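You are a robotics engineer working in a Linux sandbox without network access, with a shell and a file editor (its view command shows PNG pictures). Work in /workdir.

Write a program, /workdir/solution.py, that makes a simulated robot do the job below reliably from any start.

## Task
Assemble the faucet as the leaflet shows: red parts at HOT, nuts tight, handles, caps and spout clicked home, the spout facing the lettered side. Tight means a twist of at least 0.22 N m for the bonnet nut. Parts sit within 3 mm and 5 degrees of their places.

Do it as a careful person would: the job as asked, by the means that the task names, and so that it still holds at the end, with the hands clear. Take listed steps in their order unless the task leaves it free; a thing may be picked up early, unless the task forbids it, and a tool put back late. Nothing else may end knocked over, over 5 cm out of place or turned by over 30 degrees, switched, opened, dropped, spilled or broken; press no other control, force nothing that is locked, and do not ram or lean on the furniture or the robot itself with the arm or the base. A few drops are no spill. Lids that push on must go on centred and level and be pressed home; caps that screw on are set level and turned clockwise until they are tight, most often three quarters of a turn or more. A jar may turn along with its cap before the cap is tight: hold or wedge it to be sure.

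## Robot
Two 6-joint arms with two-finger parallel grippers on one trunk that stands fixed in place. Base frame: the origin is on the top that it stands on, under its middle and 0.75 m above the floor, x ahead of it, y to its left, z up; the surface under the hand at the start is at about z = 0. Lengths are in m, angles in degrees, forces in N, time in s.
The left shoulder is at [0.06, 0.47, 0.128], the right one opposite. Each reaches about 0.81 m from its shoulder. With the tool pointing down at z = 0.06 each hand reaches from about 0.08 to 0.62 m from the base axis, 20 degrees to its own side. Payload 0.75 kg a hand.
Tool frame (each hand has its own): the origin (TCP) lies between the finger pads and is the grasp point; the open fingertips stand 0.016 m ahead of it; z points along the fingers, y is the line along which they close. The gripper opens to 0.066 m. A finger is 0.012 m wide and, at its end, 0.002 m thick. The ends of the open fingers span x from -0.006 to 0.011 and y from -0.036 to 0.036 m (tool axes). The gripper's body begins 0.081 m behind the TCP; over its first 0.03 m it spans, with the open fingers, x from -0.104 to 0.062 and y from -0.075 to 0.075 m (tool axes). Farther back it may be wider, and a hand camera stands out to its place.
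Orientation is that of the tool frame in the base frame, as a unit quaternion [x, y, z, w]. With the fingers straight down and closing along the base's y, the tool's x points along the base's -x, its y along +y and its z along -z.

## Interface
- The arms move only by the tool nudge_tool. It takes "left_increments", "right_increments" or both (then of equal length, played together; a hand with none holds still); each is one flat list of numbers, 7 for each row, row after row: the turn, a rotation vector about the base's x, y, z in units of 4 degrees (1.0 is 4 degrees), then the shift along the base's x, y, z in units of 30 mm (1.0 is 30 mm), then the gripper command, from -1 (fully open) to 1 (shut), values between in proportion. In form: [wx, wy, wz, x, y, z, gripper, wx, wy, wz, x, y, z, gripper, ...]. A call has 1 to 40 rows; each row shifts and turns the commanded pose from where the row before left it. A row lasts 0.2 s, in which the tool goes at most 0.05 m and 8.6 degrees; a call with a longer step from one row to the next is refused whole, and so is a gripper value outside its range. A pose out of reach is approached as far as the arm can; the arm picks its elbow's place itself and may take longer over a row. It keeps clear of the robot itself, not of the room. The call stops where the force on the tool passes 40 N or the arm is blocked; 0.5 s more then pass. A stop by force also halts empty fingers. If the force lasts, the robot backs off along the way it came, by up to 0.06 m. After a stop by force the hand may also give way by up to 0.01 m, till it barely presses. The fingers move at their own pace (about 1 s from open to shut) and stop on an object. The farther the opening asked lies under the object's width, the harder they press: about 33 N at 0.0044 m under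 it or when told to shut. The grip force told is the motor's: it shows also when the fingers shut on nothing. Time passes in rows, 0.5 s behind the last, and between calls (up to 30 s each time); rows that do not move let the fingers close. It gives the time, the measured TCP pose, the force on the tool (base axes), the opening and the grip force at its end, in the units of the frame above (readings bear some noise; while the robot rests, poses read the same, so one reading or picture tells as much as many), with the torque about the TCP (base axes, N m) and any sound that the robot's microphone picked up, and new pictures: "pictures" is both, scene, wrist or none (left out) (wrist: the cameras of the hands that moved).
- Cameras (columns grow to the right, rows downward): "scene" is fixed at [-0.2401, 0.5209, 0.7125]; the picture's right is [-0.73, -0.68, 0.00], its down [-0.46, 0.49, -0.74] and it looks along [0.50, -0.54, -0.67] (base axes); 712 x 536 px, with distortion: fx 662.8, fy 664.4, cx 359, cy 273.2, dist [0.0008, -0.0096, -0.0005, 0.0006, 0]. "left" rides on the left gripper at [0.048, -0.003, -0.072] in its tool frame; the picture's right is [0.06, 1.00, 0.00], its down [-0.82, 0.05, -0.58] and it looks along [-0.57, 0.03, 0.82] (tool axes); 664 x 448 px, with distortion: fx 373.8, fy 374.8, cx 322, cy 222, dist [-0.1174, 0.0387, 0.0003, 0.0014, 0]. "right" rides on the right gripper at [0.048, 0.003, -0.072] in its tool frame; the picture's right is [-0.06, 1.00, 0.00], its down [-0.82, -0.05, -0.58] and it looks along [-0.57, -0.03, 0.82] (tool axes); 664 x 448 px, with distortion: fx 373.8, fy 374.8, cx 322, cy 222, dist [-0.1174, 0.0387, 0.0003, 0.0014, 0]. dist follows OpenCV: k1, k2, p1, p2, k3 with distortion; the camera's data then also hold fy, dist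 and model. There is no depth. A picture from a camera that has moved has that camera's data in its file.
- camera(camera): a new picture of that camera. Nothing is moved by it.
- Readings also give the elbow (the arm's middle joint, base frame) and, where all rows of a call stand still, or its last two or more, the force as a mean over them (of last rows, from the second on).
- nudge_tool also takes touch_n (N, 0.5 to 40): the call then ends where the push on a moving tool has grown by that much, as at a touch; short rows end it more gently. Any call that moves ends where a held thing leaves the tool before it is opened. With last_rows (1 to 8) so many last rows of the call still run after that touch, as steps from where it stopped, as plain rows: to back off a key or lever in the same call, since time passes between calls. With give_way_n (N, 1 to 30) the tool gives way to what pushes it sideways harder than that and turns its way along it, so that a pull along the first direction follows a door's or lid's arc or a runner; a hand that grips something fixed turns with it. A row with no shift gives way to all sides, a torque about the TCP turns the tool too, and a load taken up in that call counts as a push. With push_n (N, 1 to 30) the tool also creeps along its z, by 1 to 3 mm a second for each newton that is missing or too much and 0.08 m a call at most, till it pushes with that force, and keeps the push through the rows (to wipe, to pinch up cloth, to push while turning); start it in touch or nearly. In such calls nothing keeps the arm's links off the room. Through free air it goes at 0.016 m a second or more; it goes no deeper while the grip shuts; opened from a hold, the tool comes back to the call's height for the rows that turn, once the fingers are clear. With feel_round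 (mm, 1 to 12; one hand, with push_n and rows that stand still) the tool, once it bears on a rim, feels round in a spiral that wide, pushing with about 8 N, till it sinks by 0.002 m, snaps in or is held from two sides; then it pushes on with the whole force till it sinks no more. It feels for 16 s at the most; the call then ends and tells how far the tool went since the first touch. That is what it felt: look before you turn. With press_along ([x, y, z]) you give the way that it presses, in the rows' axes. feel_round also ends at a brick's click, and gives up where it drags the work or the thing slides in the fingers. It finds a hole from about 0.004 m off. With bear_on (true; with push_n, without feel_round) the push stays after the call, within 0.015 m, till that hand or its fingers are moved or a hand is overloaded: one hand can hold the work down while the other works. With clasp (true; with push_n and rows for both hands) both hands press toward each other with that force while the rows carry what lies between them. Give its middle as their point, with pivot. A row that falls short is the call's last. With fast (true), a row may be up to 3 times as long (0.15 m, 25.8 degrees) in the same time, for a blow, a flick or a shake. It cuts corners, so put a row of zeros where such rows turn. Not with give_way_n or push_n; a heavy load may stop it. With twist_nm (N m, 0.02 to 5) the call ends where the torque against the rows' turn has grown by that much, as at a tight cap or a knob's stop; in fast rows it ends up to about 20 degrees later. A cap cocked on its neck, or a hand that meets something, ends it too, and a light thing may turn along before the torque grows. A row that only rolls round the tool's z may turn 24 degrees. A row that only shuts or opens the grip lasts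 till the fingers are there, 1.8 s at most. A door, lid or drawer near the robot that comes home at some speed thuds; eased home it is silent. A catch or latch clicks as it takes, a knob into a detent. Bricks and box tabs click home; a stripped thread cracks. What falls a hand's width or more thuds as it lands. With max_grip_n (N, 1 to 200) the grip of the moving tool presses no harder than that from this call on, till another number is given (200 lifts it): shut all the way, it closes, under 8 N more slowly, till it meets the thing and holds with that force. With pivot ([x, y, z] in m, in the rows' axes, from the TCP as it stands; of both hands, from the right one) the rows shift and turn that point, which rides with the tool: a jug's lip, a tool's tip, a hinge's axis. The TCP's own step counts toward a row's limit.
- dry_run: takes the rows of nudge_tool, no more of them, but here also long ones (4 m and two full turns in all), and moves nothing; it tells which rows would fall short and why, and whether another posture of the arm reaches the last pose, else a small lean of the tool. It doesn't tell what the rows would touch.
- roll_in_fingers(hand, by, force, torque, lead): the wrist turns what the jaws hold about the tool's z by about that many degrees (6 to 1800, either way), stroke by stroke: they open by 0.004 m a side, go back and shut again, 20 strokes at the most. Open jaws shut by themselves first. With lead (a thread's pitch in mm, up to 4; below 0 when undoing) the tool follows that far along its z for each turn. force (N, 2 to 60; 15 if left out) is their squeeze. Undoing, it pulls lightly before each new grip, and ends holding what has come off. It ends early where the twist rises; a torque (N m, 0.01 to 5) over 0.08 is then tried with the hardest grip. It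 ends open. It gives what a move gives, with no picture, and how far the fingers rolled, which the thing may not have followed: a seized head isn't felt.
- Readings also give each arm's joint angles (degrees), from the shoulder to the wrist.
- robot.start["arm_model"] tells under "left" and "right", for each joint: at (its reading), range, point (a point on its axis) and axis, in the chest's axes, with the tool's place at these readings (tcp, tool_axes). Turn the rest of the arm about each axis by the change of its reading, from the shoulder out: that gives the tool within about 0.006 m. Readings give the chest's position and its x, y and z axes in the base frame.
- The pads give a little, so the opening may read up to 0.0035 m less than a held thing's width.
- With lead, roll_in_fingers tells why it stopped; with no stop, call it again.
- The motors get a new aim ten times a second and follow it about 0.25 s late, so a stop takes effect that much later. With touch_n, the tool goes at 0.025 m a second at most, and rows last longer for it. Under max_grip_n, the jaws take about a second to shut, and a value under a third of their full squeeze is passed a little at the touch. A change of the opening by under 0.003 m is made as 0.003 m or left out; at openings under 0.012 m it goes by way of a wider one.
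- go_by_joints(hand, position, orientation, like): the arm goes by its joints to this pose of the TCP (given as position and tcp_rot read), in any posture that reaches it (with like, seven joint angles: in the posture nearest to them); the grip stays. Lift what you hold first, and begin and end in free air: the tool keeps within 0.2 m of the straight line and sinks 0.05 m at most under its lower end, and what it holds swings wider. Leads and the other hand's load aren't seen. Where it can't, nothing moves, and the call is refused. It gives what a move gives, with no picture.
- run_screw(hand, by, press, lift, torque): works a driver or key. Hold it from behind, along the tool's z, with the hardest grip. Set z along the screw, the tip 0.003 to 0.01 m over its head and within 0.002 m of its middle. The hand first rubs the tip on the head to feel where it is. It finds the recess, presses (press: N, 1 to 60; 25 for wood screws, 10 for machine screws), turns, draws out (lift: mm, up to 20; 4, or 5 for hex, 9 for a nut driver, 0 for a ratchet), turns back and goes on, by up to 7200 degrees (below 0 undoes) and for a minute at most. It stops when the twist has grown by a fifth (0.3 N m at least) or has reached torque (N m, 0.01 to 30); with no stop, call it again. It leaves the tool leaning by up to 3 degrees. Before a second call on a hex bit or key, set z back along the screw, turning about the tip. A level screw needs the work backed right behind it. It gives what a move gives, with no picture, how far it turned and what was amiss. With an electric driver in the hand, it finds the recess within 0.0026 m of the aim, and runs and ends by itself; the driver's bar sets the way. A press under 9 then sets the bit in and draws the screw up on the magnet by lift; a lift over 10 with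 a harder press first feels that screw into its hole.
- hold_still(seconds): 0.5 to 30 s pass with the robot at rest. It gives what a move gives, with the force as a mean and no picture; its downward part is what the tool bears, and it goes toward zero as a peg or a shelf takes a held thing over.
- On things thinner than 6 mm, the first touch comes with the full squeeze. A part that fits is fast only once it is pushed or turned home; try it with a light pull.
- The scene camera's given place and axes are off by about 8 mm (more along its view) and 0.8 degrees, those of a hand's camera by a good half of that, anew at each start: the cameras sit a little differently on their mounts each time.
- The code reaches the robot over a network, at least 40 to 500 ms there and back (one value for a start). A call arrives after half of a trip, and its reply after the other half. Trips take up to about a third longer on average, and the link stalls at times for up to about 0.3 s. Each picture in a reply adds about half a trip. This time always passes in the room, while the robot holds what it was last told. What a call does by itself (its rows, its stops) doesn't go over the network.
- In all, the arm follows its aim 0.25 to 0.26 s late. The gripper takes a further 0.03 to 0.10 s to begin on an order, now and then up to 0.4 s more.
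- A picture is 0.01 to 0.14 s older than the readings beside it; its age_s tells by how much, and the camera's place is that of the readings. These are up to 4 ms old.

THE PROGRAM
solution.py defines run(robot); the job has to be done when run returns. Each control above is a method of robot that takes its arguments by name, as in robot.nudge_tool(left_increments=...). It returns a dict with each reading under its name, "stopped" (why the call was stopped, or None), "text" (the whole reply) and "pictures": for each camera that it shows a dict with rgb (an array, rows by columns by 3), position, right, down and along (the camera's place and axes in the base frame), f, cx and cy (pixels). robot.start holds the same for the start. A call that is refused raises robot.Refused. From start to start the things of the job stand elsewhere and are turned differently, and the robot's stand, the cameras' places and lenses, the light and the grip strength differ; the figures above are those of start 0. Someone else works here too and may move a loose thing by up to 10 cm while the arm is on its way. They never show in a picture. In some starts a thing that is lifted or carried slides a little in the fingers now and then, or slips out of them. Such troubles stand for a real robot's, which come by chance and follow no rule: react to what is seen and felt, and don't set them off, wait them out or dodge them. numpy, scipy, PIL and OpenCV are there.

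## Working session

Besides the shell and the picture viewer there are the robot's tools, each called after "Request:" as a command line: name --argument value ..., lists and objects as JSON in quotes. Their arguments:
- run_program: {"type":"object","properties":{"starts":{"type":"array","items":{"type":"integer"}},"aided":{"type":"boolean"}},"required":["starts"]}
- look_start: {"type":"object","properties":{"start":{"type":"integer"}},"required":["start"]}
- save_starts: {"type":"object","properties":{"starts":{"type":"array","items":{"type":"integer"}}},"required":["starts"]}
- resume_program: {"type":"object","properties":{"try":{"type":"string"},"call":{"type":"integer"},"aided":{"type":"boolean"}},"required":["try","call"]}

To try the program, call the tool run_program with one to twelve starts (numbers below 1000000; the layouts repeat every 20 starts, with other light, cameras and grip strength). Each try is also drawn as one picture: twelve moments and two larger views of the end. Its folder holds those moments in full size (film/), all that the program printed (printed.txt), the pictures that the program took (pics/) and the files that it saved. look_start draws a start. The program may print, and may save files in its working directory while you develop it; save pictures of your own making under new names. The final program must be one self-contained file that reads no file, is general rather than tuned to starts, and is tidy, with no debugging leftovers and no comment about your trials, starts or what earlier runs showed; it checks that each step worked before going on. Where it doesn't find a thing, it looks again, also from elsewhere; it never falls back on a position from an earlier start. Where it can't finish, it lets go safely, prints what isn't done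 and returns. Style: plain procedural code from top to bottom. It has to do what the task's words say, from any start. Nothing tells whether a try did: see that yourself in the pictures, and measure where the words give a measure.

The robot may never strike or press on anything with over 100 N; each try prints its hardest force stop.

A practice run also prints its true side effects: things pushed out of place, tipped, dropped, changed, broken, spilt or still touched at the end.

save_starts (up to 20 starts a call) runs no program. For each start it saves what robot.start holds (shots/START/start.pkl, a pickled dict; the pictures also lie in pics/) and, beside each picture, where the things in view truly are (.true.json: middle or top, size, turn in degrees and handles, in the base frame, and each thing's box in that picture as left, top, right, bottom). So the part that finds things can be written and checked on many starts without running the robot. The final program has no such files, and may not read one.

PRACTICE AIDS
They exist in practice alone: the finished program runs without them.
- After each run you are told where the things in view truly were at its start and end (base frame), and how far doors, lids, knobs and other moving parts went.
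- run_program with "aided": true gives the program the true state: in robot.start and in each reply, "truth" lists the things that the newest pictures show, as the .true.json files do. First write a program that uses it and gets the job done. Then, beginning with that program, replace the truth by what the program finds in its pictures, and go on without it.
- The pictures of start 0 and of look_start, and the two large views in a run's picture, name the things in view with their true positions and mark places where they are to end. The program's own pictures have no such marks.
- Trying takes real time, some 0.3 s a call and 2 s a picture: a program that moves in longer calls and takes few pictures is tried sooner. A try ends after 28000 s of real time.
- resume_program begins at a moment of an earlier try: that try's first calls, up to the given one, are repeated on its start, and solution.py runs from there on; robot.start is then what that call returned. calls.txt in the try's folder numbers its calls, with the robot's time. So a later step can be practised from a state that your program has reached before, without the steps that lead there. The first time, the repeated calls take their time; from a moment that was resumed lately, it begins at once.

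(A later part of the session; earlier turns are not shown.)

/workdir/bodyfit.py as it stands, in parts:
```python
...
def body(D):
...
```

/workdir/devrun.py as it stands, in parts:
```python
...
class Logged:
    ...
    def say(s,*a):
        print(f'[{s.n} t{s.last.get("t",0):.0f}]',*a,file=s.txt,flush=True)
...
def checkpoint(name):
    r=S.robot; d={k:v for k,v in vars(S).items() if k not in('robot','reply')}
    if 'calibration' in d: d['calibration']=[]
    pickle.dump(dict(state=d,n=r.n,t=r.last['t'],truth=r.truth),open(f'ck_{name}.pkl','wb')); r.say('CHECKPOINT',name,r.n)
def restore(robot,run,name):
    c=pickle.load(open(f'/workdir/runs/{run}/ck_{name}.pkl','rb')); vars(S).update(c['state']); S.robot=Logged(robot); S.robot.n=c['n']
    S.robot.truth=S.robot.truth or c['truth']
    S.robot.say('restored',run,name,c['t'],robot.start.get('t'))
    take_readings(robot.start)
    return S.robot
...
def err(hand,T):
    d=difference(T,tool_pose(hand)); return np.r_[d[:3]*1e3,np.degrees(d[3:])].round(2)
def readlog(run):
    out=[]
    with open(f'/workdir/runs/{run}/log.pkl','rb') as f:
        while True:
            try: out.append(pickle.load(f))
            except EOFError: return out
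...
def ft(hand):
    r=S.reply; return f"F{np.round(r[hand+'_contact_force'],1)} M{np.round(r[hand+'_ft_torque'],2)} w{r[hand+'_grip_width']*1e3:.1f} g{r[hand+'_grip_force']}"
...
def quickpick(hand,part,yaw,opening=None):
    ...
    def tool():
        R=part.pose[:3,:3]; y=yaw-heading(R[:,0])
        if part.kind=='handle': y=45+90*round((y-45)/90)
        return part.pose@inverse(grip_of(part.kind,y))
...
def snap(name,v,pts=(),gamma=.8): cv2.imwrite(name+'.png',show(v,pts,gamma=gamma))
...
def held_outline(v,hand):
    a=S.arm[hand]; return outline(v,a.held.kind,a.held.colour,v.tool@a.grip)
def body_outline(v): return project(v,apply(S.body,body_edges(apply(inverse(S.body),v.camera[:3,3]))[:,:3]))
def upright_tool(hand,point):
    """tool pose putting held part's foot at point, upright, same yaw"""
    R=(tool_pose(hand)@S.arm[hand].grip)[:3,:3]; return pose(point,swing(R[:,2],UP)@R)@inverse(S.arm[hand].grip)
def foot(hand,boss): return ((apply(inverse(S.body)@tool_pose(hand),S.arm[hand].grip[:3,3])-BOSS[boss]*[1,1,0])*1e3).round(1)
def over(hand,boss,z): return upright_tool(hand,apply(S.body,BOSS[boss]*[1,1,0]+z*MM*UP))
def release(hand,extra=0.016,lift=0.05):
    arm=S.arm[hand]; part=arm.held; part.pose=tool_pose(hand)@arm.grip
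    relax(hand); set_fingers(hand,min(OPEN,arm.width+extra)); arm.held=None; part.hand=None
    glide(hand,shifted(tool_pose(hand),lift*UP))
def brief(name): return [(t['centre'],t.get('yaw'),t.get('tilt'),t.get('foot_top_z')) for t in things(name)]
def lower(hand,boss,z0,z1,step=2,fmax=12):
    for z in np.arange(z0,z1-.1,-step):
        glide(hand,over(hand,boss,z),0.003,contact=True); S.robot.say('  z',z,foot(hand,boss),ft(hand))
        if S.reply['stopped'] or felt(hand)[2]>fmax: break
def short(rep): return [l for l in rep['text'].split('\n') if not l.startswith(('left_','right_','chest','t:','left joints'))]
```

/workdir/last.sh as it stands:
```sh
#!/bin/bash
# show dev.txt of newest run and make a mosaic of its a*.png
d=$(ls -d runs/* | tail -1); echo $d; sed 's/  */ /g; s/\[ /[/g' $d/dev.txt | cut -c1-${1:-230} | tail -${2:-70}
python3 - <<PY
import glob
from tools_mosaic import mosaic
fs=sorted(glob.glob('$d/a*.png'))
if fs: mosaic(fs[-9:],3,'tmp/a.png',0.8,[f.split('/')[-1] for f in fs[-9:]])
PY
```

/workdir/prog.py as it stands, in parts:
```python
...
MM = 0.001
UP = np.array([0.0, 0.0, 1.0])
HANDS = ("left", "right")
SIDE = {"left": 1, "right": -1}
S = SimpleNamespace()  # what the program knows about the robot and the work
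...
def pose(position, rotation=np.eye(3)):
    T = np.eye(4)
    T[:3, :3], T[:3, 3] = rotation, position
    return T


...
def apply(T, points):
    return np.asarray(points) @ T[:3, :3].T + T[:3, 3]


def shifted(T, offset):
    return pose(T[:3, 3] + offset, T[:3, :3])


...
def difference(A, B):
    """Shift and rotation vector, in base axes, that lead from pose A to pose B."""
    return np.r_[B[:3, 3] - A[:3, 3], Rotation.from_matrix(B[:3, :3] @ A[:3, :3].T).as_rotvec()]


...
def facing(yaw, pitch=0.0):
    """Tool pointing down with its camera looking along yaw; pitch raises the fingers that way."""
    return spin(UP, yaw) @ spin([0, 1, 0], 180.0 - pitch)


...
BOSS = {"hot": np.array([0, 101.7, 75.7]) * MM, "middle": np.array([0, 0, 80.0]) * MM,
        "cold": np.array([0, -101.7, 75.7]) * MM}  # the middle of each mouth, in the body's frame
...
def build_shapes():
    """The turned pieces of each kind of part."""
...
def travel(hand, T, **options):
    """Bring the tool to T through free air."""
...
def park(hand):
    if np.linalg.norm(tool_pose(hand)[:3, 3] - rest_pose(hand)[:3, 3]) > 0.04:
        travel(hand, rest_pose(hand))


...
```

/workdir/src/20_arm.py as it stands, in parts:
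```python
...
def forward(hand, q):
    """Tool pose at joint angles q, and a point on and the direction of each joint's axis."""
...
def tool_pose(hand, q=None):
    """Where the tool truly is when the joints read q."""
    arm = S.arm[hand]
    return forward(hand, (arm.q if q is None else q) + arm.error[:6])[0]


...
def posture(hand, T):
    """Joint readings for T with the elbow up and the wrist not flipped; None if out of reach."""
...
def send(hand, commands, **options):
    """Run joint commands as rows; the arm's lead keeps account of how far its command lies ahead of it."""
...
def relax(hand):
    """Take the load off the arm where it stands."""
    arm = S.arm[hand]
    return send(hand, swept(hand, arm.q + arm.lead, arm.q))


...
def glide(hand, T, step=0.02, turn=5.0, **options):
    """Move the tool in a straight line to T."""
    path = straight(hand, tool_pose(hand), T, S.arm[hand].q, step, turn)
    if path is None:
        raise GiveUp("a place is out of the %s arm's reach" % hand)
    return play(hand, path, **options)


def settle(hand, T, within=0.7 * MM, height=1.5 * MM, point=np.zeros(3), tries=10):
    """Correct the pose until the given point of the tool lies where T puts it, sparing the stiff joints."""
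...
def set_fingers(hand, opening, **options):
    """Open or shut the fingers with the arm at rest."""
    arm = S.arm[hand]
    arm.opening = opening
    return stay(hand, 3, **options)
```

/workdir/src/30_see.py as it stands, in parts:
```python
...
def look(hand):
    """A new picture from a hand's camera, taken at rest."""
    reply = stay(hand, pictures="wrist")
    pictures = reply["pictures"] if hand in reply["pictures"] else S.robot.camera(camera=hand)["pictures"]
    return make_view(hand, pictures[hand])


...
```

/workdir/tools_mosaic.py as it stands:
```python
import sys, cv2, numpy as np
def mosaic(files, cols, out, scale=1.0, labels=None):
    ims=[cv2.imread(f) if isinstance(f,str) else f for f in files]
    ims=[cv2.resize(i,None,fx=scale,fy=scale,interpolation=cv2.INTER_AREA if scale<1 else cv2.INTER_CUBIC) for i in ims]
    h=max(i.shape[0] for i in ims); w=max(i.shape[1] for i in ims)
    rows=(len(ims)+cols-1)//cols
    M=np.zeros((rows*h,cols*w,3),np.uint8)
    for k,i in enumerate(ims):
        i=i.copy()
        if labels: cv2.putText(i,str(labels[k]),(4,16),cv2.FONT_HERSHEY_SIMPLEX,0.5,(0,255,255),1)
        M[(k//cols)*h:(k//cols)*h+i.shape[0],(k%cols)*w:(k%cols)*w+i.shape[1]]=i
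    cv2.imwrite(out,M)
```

```bash
cd /workdir && ./last.sh 300 | grep -v '>>'
```

```text
runs/011_start0
[127 t321] restored 010_start0 tight 320.7 320.7
[132 t337] 0.3 [-0.3 0.3 65.4] F[-0.9 0.2 0.4] M[-0.03 -0.09 -0.01] w57.1 g0.0 ['fingers rolled: 0.0', 'strokes: 2', 'stopped: the twist at the wrist rose to the torque asked for']
[133 t338] [([0.261, 0.082, 0.073], -60.0, 0, [0.065, 0.081])] [([0.261, 0.081, 0.083], -68.0, 0, [0.056, 0.11])] [([0.26, -0.02, 0.04], -90.0, 0, [0.0, 0.08])]
[134 t351] 0.3 [-0.2 0.4 65.4] F[-0.9 0.5 -0.6] M[-0.07 -0.08 -0.03] w56.2 g0.0 ['fingers rolled: 0.0', 'strokes: 2', 'stopped: the twist at the wrist rose to the torque asked for']
[135 t352] [([0.261, 0.082, 0.073], -61.0, 0, [0.065, 0.081])] [([0.261, 0.081, 0.083], -68.0, 0, [0.056, 0.11])] [([0.26, -0.02, 0.04], -90.0, 0, [0.0, 0.08])]
[136 t368] 0.4 [0.7 1.1 66. ] F[-0.1 0.7 0. ] M[0.06 0.04 0.03] w56.5 g0.2 ['fingers rolled: 60.0', 'strokes: 2']
[137 t369] [([0.261, 0.082, 0.073], -61.0, 0, [0.065, 0.081])] [([0.261, 0.081, 0.083], -68.0, 0, [0.056, 0.11])] [([0.26, -0.02, 0.04], -90.0, 0, [0.0, 0.08])]
[146 t384] 0.5 [-0.1 -1.9 65.8] F[1.3 -2.1 -0.8] M[-0.06 0.01 0.02] w57.4 g0.0 ['fingers rolled: 60.0', 'strokes: 1']
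[147 t385] [([0.261, 0.082, 0.073], -62.0, 0, [0.065, 0.081])] [([0.261, 0.081, 0.083], -68.0, 0, [0.056, 0.11])] [([0.26, -0.02, 0.04], -90.0, 0, [0.0, 0.08])]
[154 t406] 0.65 [6.6 -1.9 67. ] F[-0.6 0.4 -0.7] M[0.02 -0.02 -0.05] w57.7 g0.1 ['fingers rolled: 60.0', 'strokes: 1']
[155 t407] [([0.252, 0.088, 0.073], -60.0, 0, [0.065, 0.081])] [([0.252, 0.087, 0.083], -66.0, 0, [0.056, 0.11])] [([0.256, -0.014, 0.04], -88.0, 0, [0.0, 0.08])]
[164 t445] 0.8 [9.4 5.7 63.6] F[1. -1.3 -0.2] M[0.01 -0.02 -0.01] w65.8 g0.0 ['fingers rolled: 47.0', 'strokes: 2', 'stopped: it turns too hard, or the strokes slip, at about 0.29 N m']
[165 t446] [([0.241, 0.09, 0.073], -56.0, 0, [0.065, 0.081])] [([0.241, 0.09, 0.083], -63.0, 0, [0.056, 0.11])] [([0.251, -0.011, 0.04], -85.0, 0, [0.0, 0.08])]
[171 t454] 1.0 [7.4 3.1 65.3] F[2.9 2.9 -0.5] M[-0.04 -0.08 -0.03] w0.0 g11.0 ['fingers rolled: 0.0', 'strokes: 0', 'stopped: the jaws are shut, and hold nothing']
[172 t455] [([0.241, 0.09, 0.073], -56.0, 0, [0.065, 0.081])] [([0.241, 0.09, 0.083], -63.0, 0, [0.056, 0.11])] [([0.251, -0.011, 0.04], -85.0, 0, [0.0, 0.08])]
[183 t466] 1.3 [-4.3 -2.7 66.4] F[4. 2.4 0.8] M[-0.08 -0.11 -0.01] w0.0 g11.0 ['fingers rolled: 0.0', 'strokes: 0', 'stopped: the jaws are shut, and hold nothing']
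[184 t467] [([0.232, 0.091, 0.073], -54.0, 0, [0.065, 0.081])] [([0.232, 0.09, 0.083], -61.0, 0, [0.056, 0.11])] [([0.246, -0.01, 0.04], -82.0, 0, [0.0, 0.08])]
[195 t478] 1.7 [-0.6 0.6 65.7] F[1.7 -2.6 -1.2] M[0.04 0.07 0.03] w0.0 g11.1 ['fingers rolled: 0.0', 'strokes: 0', 'stopped: the jaws are shut, and hold nothing']
[196 t479] [([0.232, 0.091, 0.073], -54.0, 0, [0.065, 0.081])] [([0.232, 0.09, 0.083], -61.0, 0, [0.056, 0.11])] [([0.246, -0.01, 0.04], -82.0, 0, [0.0, 0.08])]
```

```bash
cd /workdir && cat > solution.py <<'EOF'
import sys; sys.path.insert(0,'/workdir')
from devrun import *
def run(robot):
    r=restore(robot,'010_start0','tight'); S.shapes=build_shapes(); say=r.say
    hand='left'; arm=S.arm[hand]; arm.lead*=0; arm.opening=arm.width
    for depth in (11,6):
        T=pose(apply(S.body,BOSS['hot']*[1,1,0]+(73+depth)*MM*UP),facing(0))
        glide(hand,T); ok=settle(hand,T,0.5*MM,1*MM); say('at',ok,err(hand,T),ft(hand))
        set_fingers(hand,0); say('shut',err(hand,T),ft(hand))
        q0=arm.q.copy(); c0=arm.q+arm.lead
        for a in (0.5,1,1.5,2,2.5,3,4,5,7,10,15,20):
            c=c0.copy(); c[5]+=np.radians(a)*np.sign(arm.axes[5]@arm.tool[:3,2])
            send(hand,[c,c,c],**(dict(pictures='wrist') if a in (2,4,10,20) else {}))
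            say(a,np.degrees(arm.q-q0)[5].round(2),err(hand,T)[:3],ft(hand),brief('bonnet nut')[1][:2] if a in (2,4,10,20) else '')
        relax(hand); set_fingers(hand,0.055)
    say(S.reply['text'])
EOF
```

```text
(no output)
```

Request:
resume_program --try "010_start0" --call 127 --aided true

```text
start 0: the program ran to its end; ended at 371 s after 39 calls; force stops 0; side effects: none; picture: runs/012_start0/film.png
truly, at the start (base frame, m): faucet body middle [0.26, -0.02, 0.04], turned -90.0 degrees; hot valve middle [0.354, 0.219, 0.035], turned -68.0 degrees; bell cover middle [0.415, 0.171, 0.026], turned -165.0 degrees; cold valve middle [0.185, 0.178, 0.035], turned 103.0 degrees; bell cover middle [0.158, 0.317, 0.024], turned -9.0 degrees; spout sleeve middle [0.206, -0.391, 0.02], turned -83.0 degrees; bonnet nut middle [0.279, 0.159, 0.016], turned 32.0 degrees; cross handle middle [0.268, -0.214, 0.021], turned 102.0 degrees; hot index cap middle [0.174, -0.305, 0.015], turned -168.0 degrees; bonnet nut middle [0.285, 0.235, 0.016], turned -23.0 degrees; cross handle middle [0.319, -0.381, 0.021], turned -112.0 degrees; cold index cap middle [0.15, -0.238, 0.007], turned 45.0 degrees; gooseneck spout middle [0.388, -0.277, 0.104], turned 1.0 degrees; faucet valve board middle [0.295, 0.27, 0.004], turned -90.0 degrees; faucet leaflet middle [0.565, -0.023, 0.133], turned -90.0 degrees; faucet trim board middle [0.298, -0.304, 0.015], turned -89.0 degrees
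truly, at the end (base frame, m): faucet body middle [0.261, -0.02, 0.04], turned -91.0 degrees; hot valve middle [0.262, 0.081, 0.083], turned -69.0 degrees; bell cover middle [0.415, 0.171, 0.026], turned -165.0 degrees; cold valve middle [0.185, 0.178, 0.035], turned 103.0 degrees; bell cover middle [0.158, 0.317, 0.024], turned -9.0 degrees; spout sleeve middle [0.206, -0.391, 0.02], turned -83.0 degrees; bonnet nut middle [0.279, 0.159, 0.016], turned 32.0 degrees; cross handle middle [0.268, -0.214, 0.021], turned 102.0 degrees; hot index cap middle [0.174, -0.305, 0.015], turned -168.0 degrees; bonnet nut middle [0.262, 0.082, 0.073], turned -65.0 degrees; cross handle middle [0.319, -0.381, 0.021], turned -112.0 degrees; cold index cap middle [0.15, -0.238, 0.007], turned 45.0 degrees; gooseneck spout middle [0.388, -0.277, 0.104], turned 1.0 degrees; faucet valve board middle [0.295, 0.27, 0.004], turned -90.0 degrees; faucet trim board middle [0.298, -0.304, 0.015], turned -89.0 degrees; faucet leaflet middle [0.565, -0.023, 0.133], turned -90.0 degrees
```

```bash
cd /workdir && ./last.sh 300 | grep -v '>>'
```

```text
runs/012_start0
[127 t321] restored 010_start0 tight 320.7 320.7
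[132 t329] at True [-0.27 -0.35 -0.62 0.76 0.27 0.05] F[0.9 -1. 0.4] M[0.09 0.02 0.01] w57.0 g0.1
[133 t331] shut [-0.25 0.4 -0.7 0.95 0.34 0.06] F[0.6 -0.5 1.1] M[0.2 0.12 -0.03] w36.5 g33.5
[134 t332] 0.5 0.01 [-0.33 0.37 -0.67] F[0.8 -0.3 3.2] M[0.12 0.14 0.04] w36.5 g32.4 
[135 t333] 1 -0.09 [-0.33 0.41 -0.65] F[1.2 0.3 2.6] M[0.11 0.1 0.16] w36.5 g33.2 
[136 t334] 1.5 -0.3 [-0.31 0.36 -0.71] F[-1. 1.1 -0.5] M[-0.2 -0.16 0.25] w36.5 g33.2 
[137 t336] 2 -0.56 [-0.24 0.35 -0.68] F[-0.1 1.6 -0.3] M[-0.16 -0.1 0.29] w36.5 g33.0 ([0.261, 0.082, 0.073], -58.0)
[138 t337] 2.5 -0.9 [-0.36 0.38 -0.64] F[-1.1 3.7 -0.2] M[-0.21 -0.13 0.27] w36.5 g32.6 
[139 t338] 3 -1.71 [-0.24 0.39 -0.57] F[-1.2 3.7 0. ] M[-0.29 -0.14 0.26] w36.5 g33.1 
[140 t339] 4 -2.4 [-0.15 0.39 -0.57] F[-1.3 3.6 0.1] M[-0.2 -0.11 0.31] w36.5 g33.0 ([0.261, 0.082, 0.073], -59.0)
[141 t341] 5 -3.32 [-0.2 0.32 -0.62] F[-1.6 3.3 -0.4] M[-0.23 -0.08 0.34] w36.5 g32.6 
[142 t342] 7 -5.03 [-0.15 0.21 -0.5 ] F[-1.8 4.6 1.2] M[-0.24 -0.13 0.4 ] w36.5 g32.8 
[143 t343] 10 -7.77 [-0.31 0.26 -0.44] F[-3.2 4.7 -0.2] M[-0.14 -0.13 0.46] w36.5 g33.3 ([0.261, 0.082, 0.073], -61.0)
[144 t344] 15 -12.78 [-0.93 0.49 -0.37] F[-2.8 5.7 1. ] M[-0.23 -0.06 0.51] w36.6 g33.3 
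[145 t346] 20 -17.9 [-1.2 0.71 -0.39] F[-2.7 4.7 0.8] M[0.04 0. 0.5 ] w36.8 g33.0 ([0.262, 0.082, 0.073], -64.0)
[151 t352] at True [0.36 -0.11 -0.35 0.36 -0.2 0.01] F[0.1 0.4 -1.4] M[0.1 0.09 0. ] w54.8 g0.0
[152 t354] shut [0.91 0.33 -0.15 0.5 -0.31 0.09] F[-0.4 2.2 0.5] M[0.16 -0.06 -0.01] w36.9 g33.8
[153 t355] 0.5 -0.1 [0.93 0.36 -0.02] F[-0.3 1.2 -0.1] M[0.22 -0.05 0.08] w36.9 g32.8 
[154 t356] 1 -0.14 [0.88 0.41 -0.07] F[-1.4 3. -1.9] M[-0.1 0.01 0.18] w36.9 g32.5 
[155 t358] 1.5 -0.2 [0.94 0.37 -0.16] F[-1.5 2.9 -1.2] M[-0.05 0.01 0.26] w36.9 g33.2 
[156 t359] 2 -0.9 [1.08 0.23 -0.16] F[-0.7 2.4 -0.7] M[0.03 -0.03 0.23] w36.9 g33.1 ([0.262, 0.082, 0.073], -64.0)
[157 t360] 2.5 -1.72 [0.9 0.26 -0.09] F[-0.2 0.6 -0.4] M[0.1 0. 0.28] w36.8 g33.0 
[158 t361] 3 -1.89 [0.9 0.29 -0.06] F[-0.3 -0.7 0.1] M[0.03 0.04 0.26] w36.8 g33.4 
[159 t363] 4 -3.11 [0.87 0.33 -0.02] F[1.2 0.3 -1.4] M[-0.03 0. 0.22] w36.8 g32.9 ([0.262, 0.082, 0.073], -64.0)
[160 t364] 5 -4.23 [0.99 0.23 0.1 ] F[-1.1 3.3 -3.3] M[-0.05 -0.01 0.17] w36.7 g32.9 
[161 t365] 7 -6.47 [1.03 0.29 0.09] F[-2. 3.5 0.5] M[-0.16 -0.02 0.18] w36.5 g33.1 
[162 t366] 10 -8.92 [1.11 0.19 0.23] F[-0.4 1.4 -0.5] M[0.03 0.01 0.38] w36.4 g32.9 ([0.262, 0.082, 0.073], -64.0)
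[163 t368] 15 -12.71 [0.83 0.21 0.26] F[-1.1 1. -0.7] M[-0.02 0.05 0.55] w36.5 g33.1 
[164 t369] 20 -18.29 [0.09 0.65 0.36] F[-2.2 3.1 -0.8] M[-0.21 0.15 0.46] w36.6 g32.9 ([0.262, 0.082, 0.073], -65.0)
[166 t371] t: 371.3
left_position: [0.2608, 0.0792, 0.0785]
left_tcp_rot: [0.169, 0.985, 0.009, 0.01]
left_contact_force: [0.1, -0.9, -0.6]
left_mean force: [-0.32, 0.6, -0.79]
left_ft_torque: [-0.07, 0.0, -0.04]
left_grip_width: 0.0546
left_grip_force: 0.0
left_joint angles: [63.5, 20.5, 0.0, 91.0, -1.6, 68.6, 44.5]
left_elbow: [0.1318, 0.3262, 0.3879]
right_position: [0.3289, -0.3498, 0.2986]
right_tcp_rot: [0.015, 0.999, -0.03, 0.003]
right_contact_force: [0.5, -0.5, -0.5]
right_mean force: [0.01, -0.09, -0.09]
right_ft_torque: [0.02, 0.02, 0.0]
right_grip_width: 0.066
right_grip_force: 0.0
right_joint angles: [26.2, -10.2, 0.0, 87.8, -3.2, 103.6, 27.2]
right_elbow: [0.065, -0.4671, 0.4341]
left joints allow a turn about the tool's z of: [220.0, -130.0]
chest position: [-0.0001, 0.0001, 0.128]
chest axes: [[1.0, 0.0, 0.0], [0.0, 1.0, 0.0], [0.0, 0.0, 1.0]]
```

```bash
cd /workdir
cat > solution.py <<'EOF'
import sys; sys.path.insert(0,'/workdir')
from devrun import *
def run(robot):
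    r=restore(robot,'010_start0','tight'); S.shapes=build_shapes(); say=r.say
    hand='left'; arm=S.arm[hand]; arm.lead*=0; arm.opening=arm.width
    nut=arm.held; nut.hand=None; arm.held=None; nut.pose=S.body@pose(BOSS['hot']*[1,1,0]+0.065*UP)
    glide(hand,shifted(tool_pose(hand),0.06*UP))
    say([(p.kind,p.pose[:3,3].round(3)) for p in S.parts if p.kind in('bell','handle')])
    part=min([p for p in S.parts if p.kind=='bell'],key=lambda p:p.pose[0,3]); quickpick(hand,part,0)
    v=look(hand); snap('a1',v,[held_outline(v,hand)])
    travel(hand,over(hand,'hot',135)); v=look(hand); snap('a2',v,[held_outline(v,hand),body_outline(v)])
    glide(hand,over(hand,'hot',90),0.008); settle(hand,over(hand,'hot',86),0.5*MM,1.5*MM,arm.grip[:3,3]); say(foot(hand,'hot'))
    lower(hand,'hot',82,48,3)
    relax(hand); say(foot(hand,'hot'),ft(hand)); v=look(hand); snap('a3',v,[held_outline(v,hand)]); say(brief('bell cover'))
    release(hand); v=look(hand); snap('a4',v); say(brief('bell cover')); park(hand)
    hand='right'; arm=S.arm[hand]
    part=min([p for p in S.parts if p.kind=='handle'],key=lambda p:p.pose[0,3]); quickpick(hand,part,0,0.045)
    v=look(hand); snap('a5',v,[held_outline(v,hand)])
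    T=upright_tool(hand,np.array([0.14,0,0.0])); travel(hand,shifted(T,0.05*UP)); glide(hand,shifted(T,0.008*UP)); 
    glide(hand,shifted(T,-0.008*UP),0.003,touch_n=4); say('down',err(hand,T),ft(hand),S.reply['stopped'])
    release(hand); v=look(hand); snap('a6',v); say(brief('cross handle')); park(hand)
    hand='left'; arm=S.arm[hand]; quickpick(hand,part,0,0.045)
    v=look(hand); snap('a7',v,[held_outline(v,hand)]); say(brief('cross handle'))
    checkpoint('handle')
EOF
```

```text
(no output)
```

Request:
resume_program --try "010_start0" --call 127 --aided true

```text
start 0: the program ran to its end; ended at 412 s after 68 calls; force stops 0; side effects: none; picture: runs/013_start0/film.png
truly, at the start (base frame, m): faucet body middle [0.26, -0.02, 0.04], turned -90.0 degrees; hot valve middle [0.354, 0.219, 0.035], turned -68.0 degrees; bell cover middle [0.415, 0.171, 0.026], turned -165.0 degrees; cold valve middle [0.185, 0.178, 0.035], turned 103.0 degrees; bell cover middle [0.158, 0.317, 0.024], turned -9.0 degrees; spout sleeve middle [0.206, -0.391, 0.02], turned -83.0 degrees; bonnet nut middle [0.279, 0.159, 0.016], turned 32.0 degrees; cross handle middle [0.268, -0.214, 0.021], turned 102.0 degrees; hot index cap middle [0.174, -0.305, 0.015], turned -168.0 degrees; bonnet nut middle [0.285, 0.235, 0.016], turned -23.0 degrees; cross handle middle [0.319, -0.381, 0.021], turned -112.0 degrees; cold index cap middle [0.15, -0.238, 0.007], turned 45.0 degrees; gooseneck spout middle [0.388, -0.277, 0.104], turned 1.0 degrees; faucet valve board middle [0.295, 0.27, 0.004], turned -90.0 degrees; faucet leaflet middle [0.565, -0.023, 0.133], turned -90.0 degrees; faucet trim board middle [0.298, -0.304, 0.015], turned -89.0 degrees
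truly, at the end (base frame, m): faucet body middle [0.26, -0.02, 0.04], turned -90.0 degrees; hot valve middle [0.261, 0.081, 0.083], turned -68.0 degrees; bell cover middle [0.415, 0.171, 0.026], turned -165.0 degrees; cold valve middle [0.185, 0.178, 0.035], turned 103.0 degrees; bell cover middle [0.255, 0.081, 0.096], turned -9.0 degrees; spout sleeve middle [0.206, -0.391, 0.02], turned -83.0 degrees; bonnet nut middle [0.279, 0.159, 0.016], turned 32.0 degrees; cross handle middle [0.181, 0.028, 0.013], turned -139.0 degrees; hot index cap middle [0.174, -0.305, 0.015], turned -168.0 degrees; bonnet nut middle [0.261, 0.082, 0.073], turned -58.0 degrees; cross handle middle [0.319, -0.381, 0.021], turned -112.0 degrees; cold index cap middle [0.15, -0.238, 0.007], turned 45.0 degrees; gooseneck spout middle [0.388, -0.277, 0.104], turned 1.0 degrees; faucet trim board middle [0.298, -0.303, 0.015], turned -89.0 degrees; faucet valve board middle [0.295, 0.27, 0.004], turned -90.0 degrees; faucet leaflet middle [0.565, -0.023, 0.133], turned -90.0 degrees
```

```bash
cd /workdir && ./last.sh 300
```

```text
runs/013_start0
[127 t321] restored 010_start0 tight 320.7 320.7
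[128 t322] [('bell', array([0.42, 0.17, 0.01])), ('bell', array([0.16, 0.32, 0.01])), ('handle', array([0.27, -0.21, 0.01])), ('handle', array([0.32, -0.38, 0.01]))]
[130 t327] pick bell 0.14 [1.97 2.16 0.01 0.01 0. -2.37]
[134 t332] at 2 [-0.34 -0.15 -0.86 -0.05 -0.06 -0.18] F[-0.7 0.6 0.3] M[0.01 0.05 0.05] w66.0 g0.1
[135 t333] shut [-0.27 -0.22 -0.84 -0.06 -0.06 -0.18] F[-1. 1.3 1.7] M[-0.06 0.06 -0.03] w48.2 g33.3
[137 t335] held 0.12 [-0.97 0.06 0.1 0.48 -1.51 0.07] F[-0.1 -0.1 -3. ] M[-0.06 -0.07 0.04] w48.1 g32.3
[148 t347] [-0.3 0.2 85. ]
[149 t348] z 82.0 [-0.4 0.3 82.8] F[2.3 -4.3 -1.1] M[0.1 0.03 0.02] w47.5 g30.8
[150 t350] z 79.0 [0.5 0.6 80.4] F[0.5 -1.8 1.1] M[0.07 0.01 0. ] w47.5 g31.3
[151 t350] z 76.0 [0.4 0.3 79.6] F[0.4 0.3 13. ] M[0.04 0.08 0.01] w47.5 g31.0
[152 t351] [0.4 0.2 79.6] F[-0.4 0. 0.4] M[-0.03 -0.05 0. ] w47.5 g30.6
[153 t352] [([0.415, 0.171, 0.026], -165.0, 0, [0.008, 0.043]), ([0.254, 0.081, 0.096], -9.0, 19, [0.071, 0.122])]
[157 t357] [([0.415, 0.171, 0.026], -165.0, 0, [0.008, 0.043]), ([0.255, 0.081, 0.096], -9.0, 21, [0.07, 0.123])]
[160 t364] pick handle 0.61 [-1.45 -0.25 -0.03 -0.01 0. 0.44]
[168 t371] at 1 [-0.82 0.05 -0.76 -0.07 -0. 0.28] F[0.5 0.2 1.3] M[-0.07 0.07 -0.06] w45.0 g0.1
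[169 t377] shut [-0.56 -0.36 -1.33 -0.24 -0.01 0.33] F[0.8 -0.3 9.1] M[0. -0.04 -0.05] w28.1 g33.2
[171 t379] held 0.35 [3.04 0.06 0.66 0.12 7.86 -0.08] F[0.1 0.9 -3.1] M[0.08 -0.07 0.01] w26.2 g32.8
[176 t386] down [53.8 -44.72 119.21 -0.43 1.99 0.23] F[-0.4 -3.2 -0.9] M[0.05 0.02 0.03] w26.0 g33.0 None
[180 t390] [([0.181, 0.028, 0.013], -139.0, 0, [0.0, 0.027]), ([0.319, -0.381, 0.021], -112.0, 0, [0.008, 0.035])]
[183 t400] pick handle 0.14 [-1.76 0.67 0. -0. -0. 5.47]
[191 t407] at 4 [-0.18 0.1 0.9 -0.46 -0.29 -0.02] F[0. -2.5 0.8] M[-0.05 0.03 -0.01] w45.5 g0.0
[192 t409] shut [0.59 0.38 1.08 -0.46 -0.28 0.02] F[1. -2.2 1.3] M[0.02 -0.06 -0.04] w0.0 g26.1
[194 t411] held 0.13 [-1.29 -0.04 -0.08 -0.16 1.22 -0.09] F[-1.7 6.2 -2.1] M[-0.07 -0.06 -0.02] w0.0 g25.7
[195 t412] [([0.181, 0.028, 0.013], -139.0, 0, [0.0, 0.027]), ([0.319, -0.381, 0.021], -112.0, 0, [0.008, 0.035])]
[195 t412] CHECKPOINT handle 195
```

View /workdir/tmp/a.png

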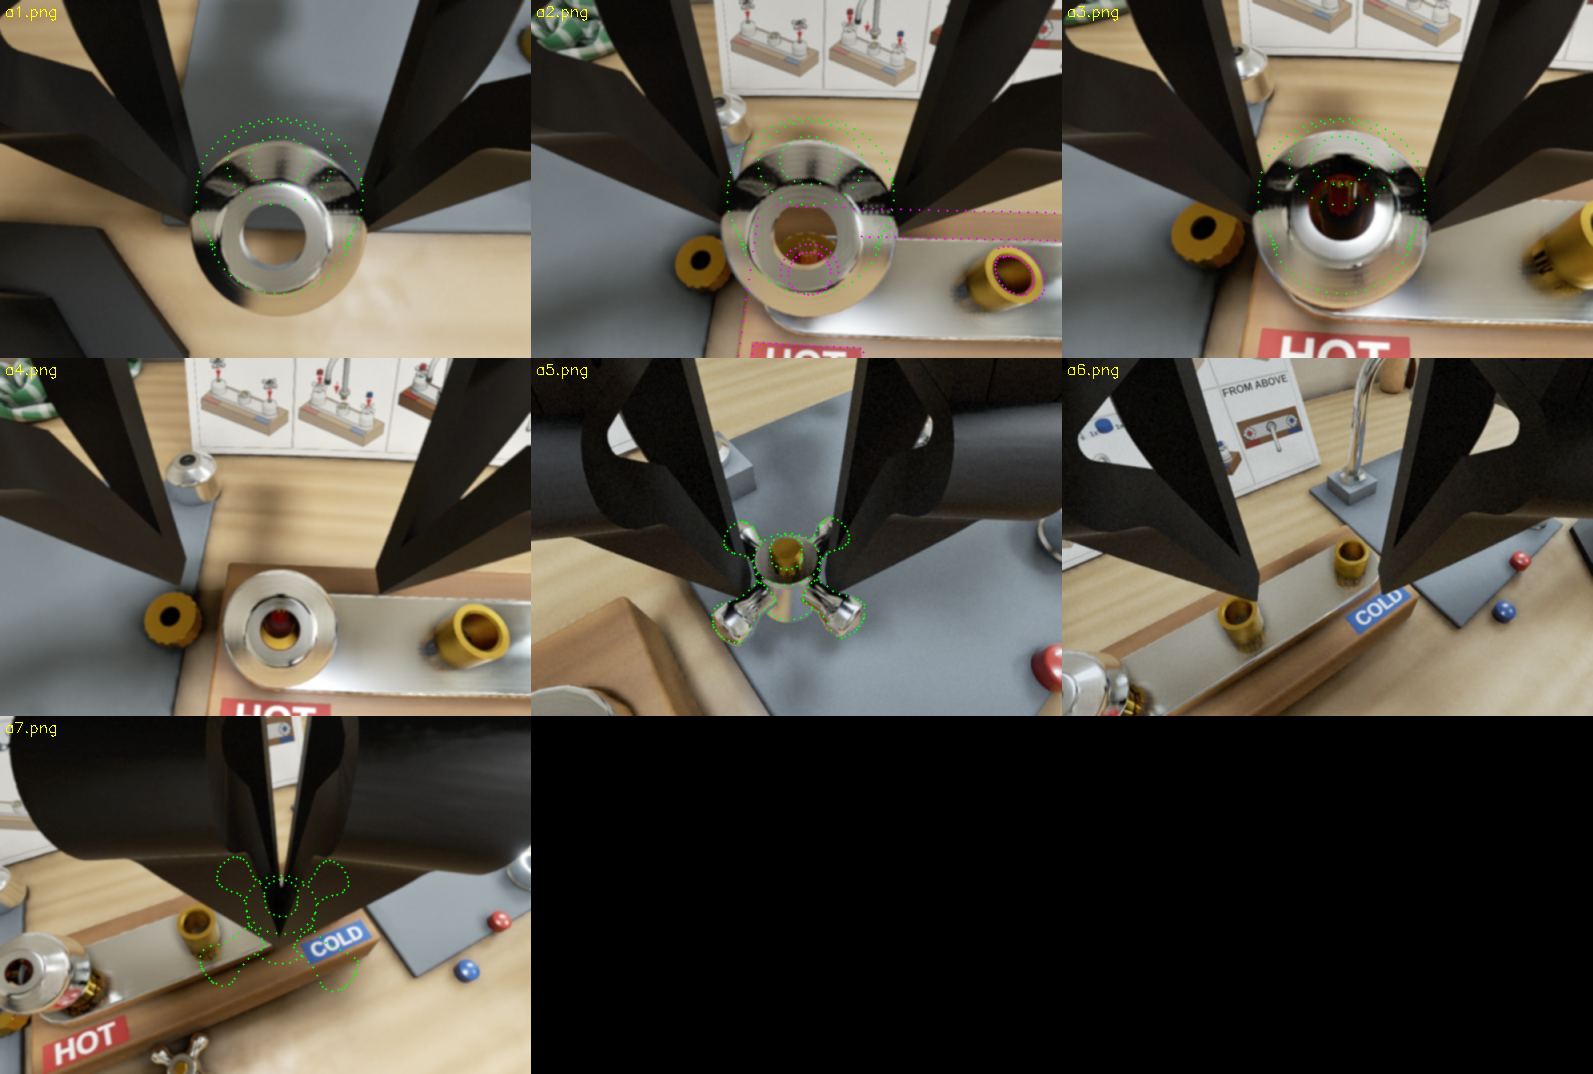

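```bash
cd /workdir && cat > tmp/t.py <<'EOF'
from devrun import *
L=readlog('013_start0')
for d in L:
    if 171<=d['n']+0<=179 or 45<=d['n']<=52: print(d['n'],d['call'],d.get('right_position'),d.get('right_joint angles'),short(d), len(d['kw'].get('right_increments',[]))//7)
EOF
python3 - < tmp/t.py | cut -c1-700
```

```text
171 nudge_tool [0.2737, -0.2149, 0.0773] [51.7, 2.5, 0.0, 117.1, -3.1, 60.5, 85.7] ["right joints allow a turn about the tool's z of: [90.0, -260.0]"] 1
172 nudge_tool [0.2739, -0.2147, 0.0777] [51.6, 2.5, 0.0, 117.1, -3.1, 60.6, 85.7] ["right joints allow a turn about the tool's z of: [90.0, -260.0]"] 1
173 nudge_tool [0.1944, -0.0447, 0.1407] [76.5, 20.7, 0.0, 78.9, -9.1, 84.1, 111.2] ["right hand out of reach, approached as far as the arm can: row 12 (row 12: the arm would meet the robot's body; short by 0.014 m and 0.0 degrees)", "right joints allow a turn about the tool's z of: [60.0, -280.0]"] 18
174 nudge_tool [0.1936, -0.0438, 0.1405] [76.6, 20.8, 0.0, 78.8, -9.1, 84.1, 111.3] ["right hand out of reach, approached as far as the arm can: row 1 (row 1: the arm would meet the robot's body; short by 0.02 m and 0.0 degrees)", "right joints allow a turn about the tool's z of: [60.0, -100.0]"] 7
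175 nudge_tool [0.1936, -0.0436, 0.1406] [76.7, 20.8, 0.0, 78.8, -9.1, 84.1, 111.3] ["right hand out of reach, approached as far as the arm can: row 1 (row 1: the arm would meet the robot's body; short by 0.003 m and 0.0 degrees)", "right joints allow a turn about the tool's z of: [60.0, -100.0]"] 40
176 nudge_tool [0.1936, -0.0435, 0.1406] [76.7, 20.8, 0.0, 78.8, -9.1, 84.1, 111.3] ["right hand out of reach, approached as far as the arm can: row 1 (row 1: the arm would meet the robot's body; short by 0.003 m and 0.0 degrees)", "right joints allow a turn about the tool's z of: [60.0, -100.0]"] 9
177 nudge_tool [0.1935, -0.0429, 0.1426] [76.7, 20.8, 0.0, 78.3, -9.2, 84.4, 111.4] ["right joints allow a turn about the tool's z of: [60.0, -280.0]"] 1
178 nudge_tool [0.1936, -0.0426, 0.1431] [76.7, 20.8, 0.0, 78.2, -9.2, 84.4, 111.4] ["right joints allow a turn about the tool's z of: [60.0, -280.0]"] 3
179 nudge_tool [0.1944, -0.0401, 0.1946] [76.7, 20.6, 0.0, 68.8, -9.2, 94.0, 110.6] ["right joints allow a turn about the tool's z of: [60.0, -280.0]"] 3
```

```bash
cd /workdir && cat > tmp/t.py <<'EOF'
from devrun import *
L=readlog('013_start0')
for d in L:
    if d['n']==173: print({k:v for k,v in d.items() if k not in('text','kw','truth')})
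EOF
python3 - < tmp/t.py | cut -c1-1700
cat > solution.py <<'EOF'
import sys,re; sys.path.insert(0,'/workdir')
from devrun import *
def rows(poses):
    out=[]
    for A,B in zip(poses,poses[1:]):
        d=difference(A,B); out+=[*(np.degrees(d[3:])/4),*(d[:3]/0.03),-1]
    return [float(x) for x in out]
def run(robot):
    r=restore(robot,'010_start0','tight'); S.shapes=build_shapes(); say=r.say
    hand='left'; arm=S.arm[hand]; arm.lead*=0; arm.opening=arm.width
    glide(hand,shifted(tool_pose(hand),0.06*UP)); arm.held=None; park(hand)
    first=True
    for hand in ('right','left'):
      arm=S.arm[hand]
      for yaw in (-60,-35,0,35,60,90):
        for y in (-0.1,-0.045,0,0.05):
            res=[]
            for z in (0.02,0.08,0.14,0.22,0.3):
                A=forward(hand,arm.q+arm.lead)[0]; xs=np.arange(0.3,0.03,-0.01)
                P_=[A]+[pose([x,-y*SIDE[hand],z],facing(-yaw*SIDE[hand])) for x in xs]
                rep=r.dry_run(**{hand+'_increments':rows(P_)})
                if first: say(rep['text'],list(rep)); first=False
                m=re.search(r'row (\d+): ([^;]*)',rep['text'])
                res.append('ok' if not m else f"{xs[int(m.group(1))-1]:.2f}{'B' if 'body' in m.group(2) else m.group(2)[:12]}")
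            say(hand,yaw,y,res)
      break
EOF
```

```text
{'stopped': None, 't': 383.2, 'left_position': [0.3317, 0.3493, 0.3112], 'left_tcp_rot': [0.003, 1.0, 0.003, 0.011], 'left_contact_force': [1.2, 0.6, -1.0], 'left_ft_torque': [0.0, -0.02, 0.0], 'left_grip_width': 0.0635, 'left_grip_force': 0.1, 'left_joint angles': [24.5, -10.5, 0.0, 85.5, -0.8, 104.0, 24.0], 'left_elbow': [0.0641, 0.468, 0.434], 'right_position': [0.1944, -0.0447, 0.1407], 'right_tcp_rot': [0.287, 0.954, -0.027, 0.081], 'right_contact_force': [-0.3, -4.1, -2.2], 'right_ft_torque': [0.07, 0.01, 0.0], 'right_grip_width': 0.0261, 'right_grip_force': 32.9, 'right_joint angles': [76.5, 20.7, 0.0, 78.9, -9.1, 84.1, 111.2], 'right_elbow': [0.0979, -0.3131, 0.3881], 'right hand out of reach, approached as far as the arm can': "row 12 (row 12: the arm would meet the robot's body; short by 0.014 m and 0.0 degrees)", "right joints allow a turn about the tool's z of": [60.0, -280.0], 'chest position': [-0.0001, 0.0001, 0.128], 'chest axes': [[1.0, 0.0, 0.0], [0.0, 1.0, 0.0], [0.0, 0.0, 1.0]], 'call': 'nudge_tool', 'n': 173, 'tag': ''}
```

Request:
resume_program --try "010_start0" --call 127 --aided true

```text
start 0: the program ran to its end; ended at 344 s after 122 calls; force stops 0; side effects: none; picture: runs/014_start0/film.png
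truly, at the start (base frame, m): faucet body middle [0.26, -0.02, 0.04], turned -90.0 degrees; hot valve middle [0.354, 0.219, 0.035], turned -68.0 degrees; bell cover middle [0.415, 0.171, 0.026], turned -165.0 degrees; cold valve middle [0.185, 0.178, 0.035], turned 103.0 degrees; bell cover middle [0.158, 0.317, 0.024], turned -9.0 degrees; spout sleeve middle [0.206, -0.391, 0.02], turned -83.0 degrees; bonnet nut middle [0.279, 0.159, 0.016], turned 32.0 degrees; cross handle middle [0.268, -0.214, 0.021], turned 102.0 degrees; hot index cap middle [0.174, -0.305, 0.015], turned -168.0 degrees; bonnet nut middle [0.285, 0.235, 0.016], turned -23.0 degrees; cross handle middle [0.319, -0.381, 0.021], turned -112.0 degrees; cold index cap middle [0.15, -0.238, 0.007], turned 45.0 degrees; gooseneck spout middle [0.388, -0.277, 0.104], turned 1.0 degrees; faucet valve board middle [0.295, 0.27, 0.004], turned -90.0 degrees; faucet leaflet middle [0.565, -0.023, 0.133], turned -90.0 degrees; faucet trim board middle [0.298, -0.304, 0.015], turned -89.0 degrees
truly, at the end (base frame, m): faucet body middle [0.26, -0.02, 0.04], turned -90.0 degrees; hot valve middle [0.261, 0.081, 0.083], turned -68.0 degrees; bell cover middle [0.415, 0.171, 0.026], turned -165.0 degrees; cold valve middle [0.185, 0.178, 0.035], turned 103.0 degrees; bell cover middle [0.158, 0.317, 0.024], turned -9.0 degrees; spout sleeve middle [0.206, -0.391, 0.02], turned -83.0 degrees; bonnet nut middle [0.279, 0.159, 0.016], turned 32.0 degrees; cross handle middle [0.268, -0.214, 0.021], turned 102.0 degrees; hot index cap middle [0.174, -0.305, 0.015], turned -168.0 degrees; bonnet nut middle [0.261, 0.082, 0.073], turned -58.0 degrees; cross handle middle [0.319, -0.381, 0.021], turned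 -112.0 degrees; cold index cap middle [0.15, -0.238, 0.007], turned 45.0 degrees; gooseneck spout middle [0.388, -0.277, 0.104], turned 1.0 degrees; faucet trim board middle [0.298, -0.304, 0.015], turned -89.0 degrees; faucet valve board middle [0.295, 0.27, 0.004], turned -90.0 degrees; salt mill middle [0.64, -0.55, 0.09], turned -90.0 degrees
```

```bash
cd /workdir && ./last.sh 400
```

```text
runs/014_start0
[127 t321] restored 010_start0 tight 320.7 320.7
[130 t326] right hand would fall short: row 17, 18, 19, 20, 21, 22, 23, 24, 25, 26, 27 (row 17: the arm would meet the robot's body; short by 0.006 m and 0.0 degrees; no clear posture reaches the last pose from here) ['stopped', 'text', 'right hand would fall short', 'truth', 'pictures']
[134 t326] right -60 -0.1 ['0.14B', '0.14B', '0.14B', '0.14B', '0.14B']
[139 t326] right -60 -0.045 ['0.15B', '0.15B', '0.15B', '0.15B', '0.30joint 5 at i']
[144 t326] right -60 0 ['0.16B', '0.16B', '0.16B', '0.16B', '0.30joint 5 at i']
[149 t326] right -60 0.05 ['0.17B', '0.17B', '0.30the arm is s', '0.30the arm is s', '0.30joint 5 at i']
[154 t326] right -35 -0.1 ['0.14B', '0.14B', '0.14B', '0.14B', '0.14B']
[159 t326] right -35 -0.045 ['0.15B', '0.15B', '0.15B', '0.15B', '0.30joint 5 at i']
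[164 t326] right -35 0 ['0.16B', '0.16B', '0.16B', '0.16B', '0.30joint 5 at i']
[169 t326] right -35 0.05 ['0.17B', '0.17B', '0.30the arm is s', '0.30the arm is s', '0.30joint 5 at i']
[174 t326] right 0 -0.1 ['0.14B', '0.14B', '0.14B', '0.14B', '0.14B']
[179 t326] right 0 -0.045 ['0.15B', '0.15B', '0.15B', '0.15B', '0.30joint 5 at i']
[184 t326] right 0 0 ['0.16B', '0.16B', '0.16B', '0.16B', '0.30joint 5 at i']
[189 t326] right 0 0.05 ['0.17B', '0.17B', '0.30the arm is s', '0.30the arm is s', '0.30joint 5 at i']
[194 t326] right 35 -0.1 ['0.14B', '0.14B', '0.14B', '0.14B', '0.14B']
[199 t326] right 35 -0.045 ['0.15B', '0.15B', '0.15B', '0.15B', '0.30joint 5 at i']
[204 t326] right 35 0 ['0.16B', '0.16B', '0.16B', '0.16B', '0.30joint 5 at i']
[209 t326] right 35 0.05 ['0.17B', '0.17B', '0.30the arm is s', '0.30the arm is s', '0.30joint 5 at i']
[214 t326] right 60 -0.1 ['0.14B', '0.14B', '0.14B', '0.14B', '0.14B']
[219 t326] right 60 -0.045 ['0.15B', '0.15B', '0.15B', '0.15B', '0.30joint 5 at i']
[224 t326] right 60 0 ['0.16B', '0.16B', '0.16B', '0.16B', '0.30joint 5 at i']
[229 t326] right 60 0.05 ['0.17B', '0.17B', '0.30the arm is s', '0.30the arm is s', '0.30joint 5 at i']
[234 t326] right 90 -0.1 ['0.14B', '0.14B', '0.14B', '0.14B', '0.14B']
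[239 t326] right 90 -0.045 ['0.15B', '0.15B', '0.15B', '0.15B', '0.30joint 5 at i']
[244 t326] right 90 0 ['0.16B', '0.16B', '0.16B', '0.16B', '0.30joint 5 at i']
[249 t326] right 90 0.05 ['0.17B', '0.17B', '0.30the arm is s', '0.30the arm is s', '0.30joint 5 at i']
```

```bash
cd /workdir
cat > solution.py <<'EOF'
import sys,re; sys.path.insert(0,'/workdir')
from devrun import *
def rows(poses):
    out=[]
    for A,B in zip(poses,poses[1:]):
        d=difference(A,B); out+=[*(np.degrees(d[3:])/4),*(d[:3]/0.03),-1]
    return [float(x) for x in out]
def run(robot):
    r=restore(robot,'010_start0','tight'); S.shapes=build_shapes(); say=r.say
    hand='left'; arm=S.arm[hand]; arm.lead*=0; arm.opening=arm.width
    glide(hand,shifted(tool_pose(hand),0.06*UP)); arm.held=None; park(hand)
    rng=np.random.default_rng(0); out=[]
    say(np.degrees(S.arm['left'].limits).round(),np.degrees(S.arm['right'].limits).round())
    for hand in HANDS:
        arm=S.arm[hand]; n=0
        while n<350:
            T=pose([rng.uniform(0.08,0.55),SIDE[hand]*rng.uniform(-0.15,0.6),rng.choice([0.02,0.02,0.1,0.2,0.3])],facing(rng.uniform(-180,180),rng.choice([0,0,-30,-15,15,30,45,60,80])))
            q=posture(hand,T)
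            if q is None: continue
            n+=1
            qs=np.linspace(arm.q+arm.lead,q,31)
            rep=robot.dry_run(**{hand+'_increments':rows([forward(hand,x)[0] for x in qs])})
            m=re.search(r'\(row (\d+): ([^;]*)',rep['text'])
            out.append((hand,q,T,None if not m else (qs[int(m.group(1))],m.group(2),rep['text'])))
    pickle.dump(out,open('probe.pkl','wb'))
EOF
```

```text
(no output)
```

Request:
resume_program --try "010_start0" --call 127 --aided false

```text
start 0: the program ran to its end; ended at 434 s after 702 calls; force stops 0; side effects: none; picture: runs/015_start0/film.png
truly, at the start (base frame, m): faucet body middle [0.26, -0.02, 0.04], turned -90.0 degrees; hot valve middle [0.354, 0.219, 0.035], turned -68.0 degrees; bell cover middle [0.415, 0.171, 0.026], turned -165.0 degrees; cold valve middle [0.185, 0.178, 0.035], turned 103.0 degrees; bell cover middle [0.158, 0.317, 0.024], turned -9.0 degrees; spout sleeve middle [0.206, -0.391, 0.02], turned -83.0 degrees; bonnet nut middle [0.279, 0.159, 0.016], turned 32.0 degrees; cross handle middle [0.268, -0.214, 0.021], turned 102.0 degrees; hot index cap middle [0.174, -0.305, 0.015], turned -168.0 degrees; bonnet nut middle [0.285, 0.235, 0.016], turned -23.0 degrees; cross handle middle [0.319, -0.381, 0.021], turned -112.0 degrees; cold index cap middle [0.15, -0.238, 0.007], turned 45.0 degrees; gooseneck spout middle [0.388, -0.277, 0.104], turned 1.0 degrees; faucet valve board middle [0.295, 0.27, 0.004], turned -90.0 degrees; faucet leaflet middle [0.565, -0.023, 0.133], turned -90.0 degrees; faucet trim board middle [0.298, -0.304, 0.015], turned -89.0 degrees
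truly, at the end (base frame, m): faucet body middle [0.26, -0.02, 0.04], turned -90.0 degrees; hot valve middle [0.261, 0.081, 0.083], turned -68.0 degrees; bell cover middle [0.415, 0.171, 0.026], turned -165.0 degrees; cold valve middle [0.185, 0.178, 0.035], turned 103.0 degrees; bell cover middle [0.158, 0.317, 0.024], turned -9.0 degrees; spout sleeve middle [0.206, -0.391, 0.02], turned -83.0 degrees; bonnet nut middle [0.279, 0.159, 0.016], turned 32.0 degrees; cross handle middle [0.268, -0.214, 0.021], turned 102.0 degrees; hot index cap middle [0.174, -0.305, 0.015], turned -168.0 degrees; bonnet nut middle [0.261, 0.082, 0.073], turned -58.0 degrees; cross handle middle [0.319, -0.381, 0.021], turned -112.0 degrees; cold index cap middle [0.15, -0.238, 0.007], turned 45.0 degrees; gooseneck spout middle [0.388, -0.277, 0.104], turned 1.0 degrees; faucet trim board middle [0.298, -0.304, 0.015], turned -89.0 degrees; faucet valve board middle [0.295, 0.27, 0.004], turned -90.0 degrees; salt mill middle [0.64, -0.55, 0.09], turned -90.0 degrees
```

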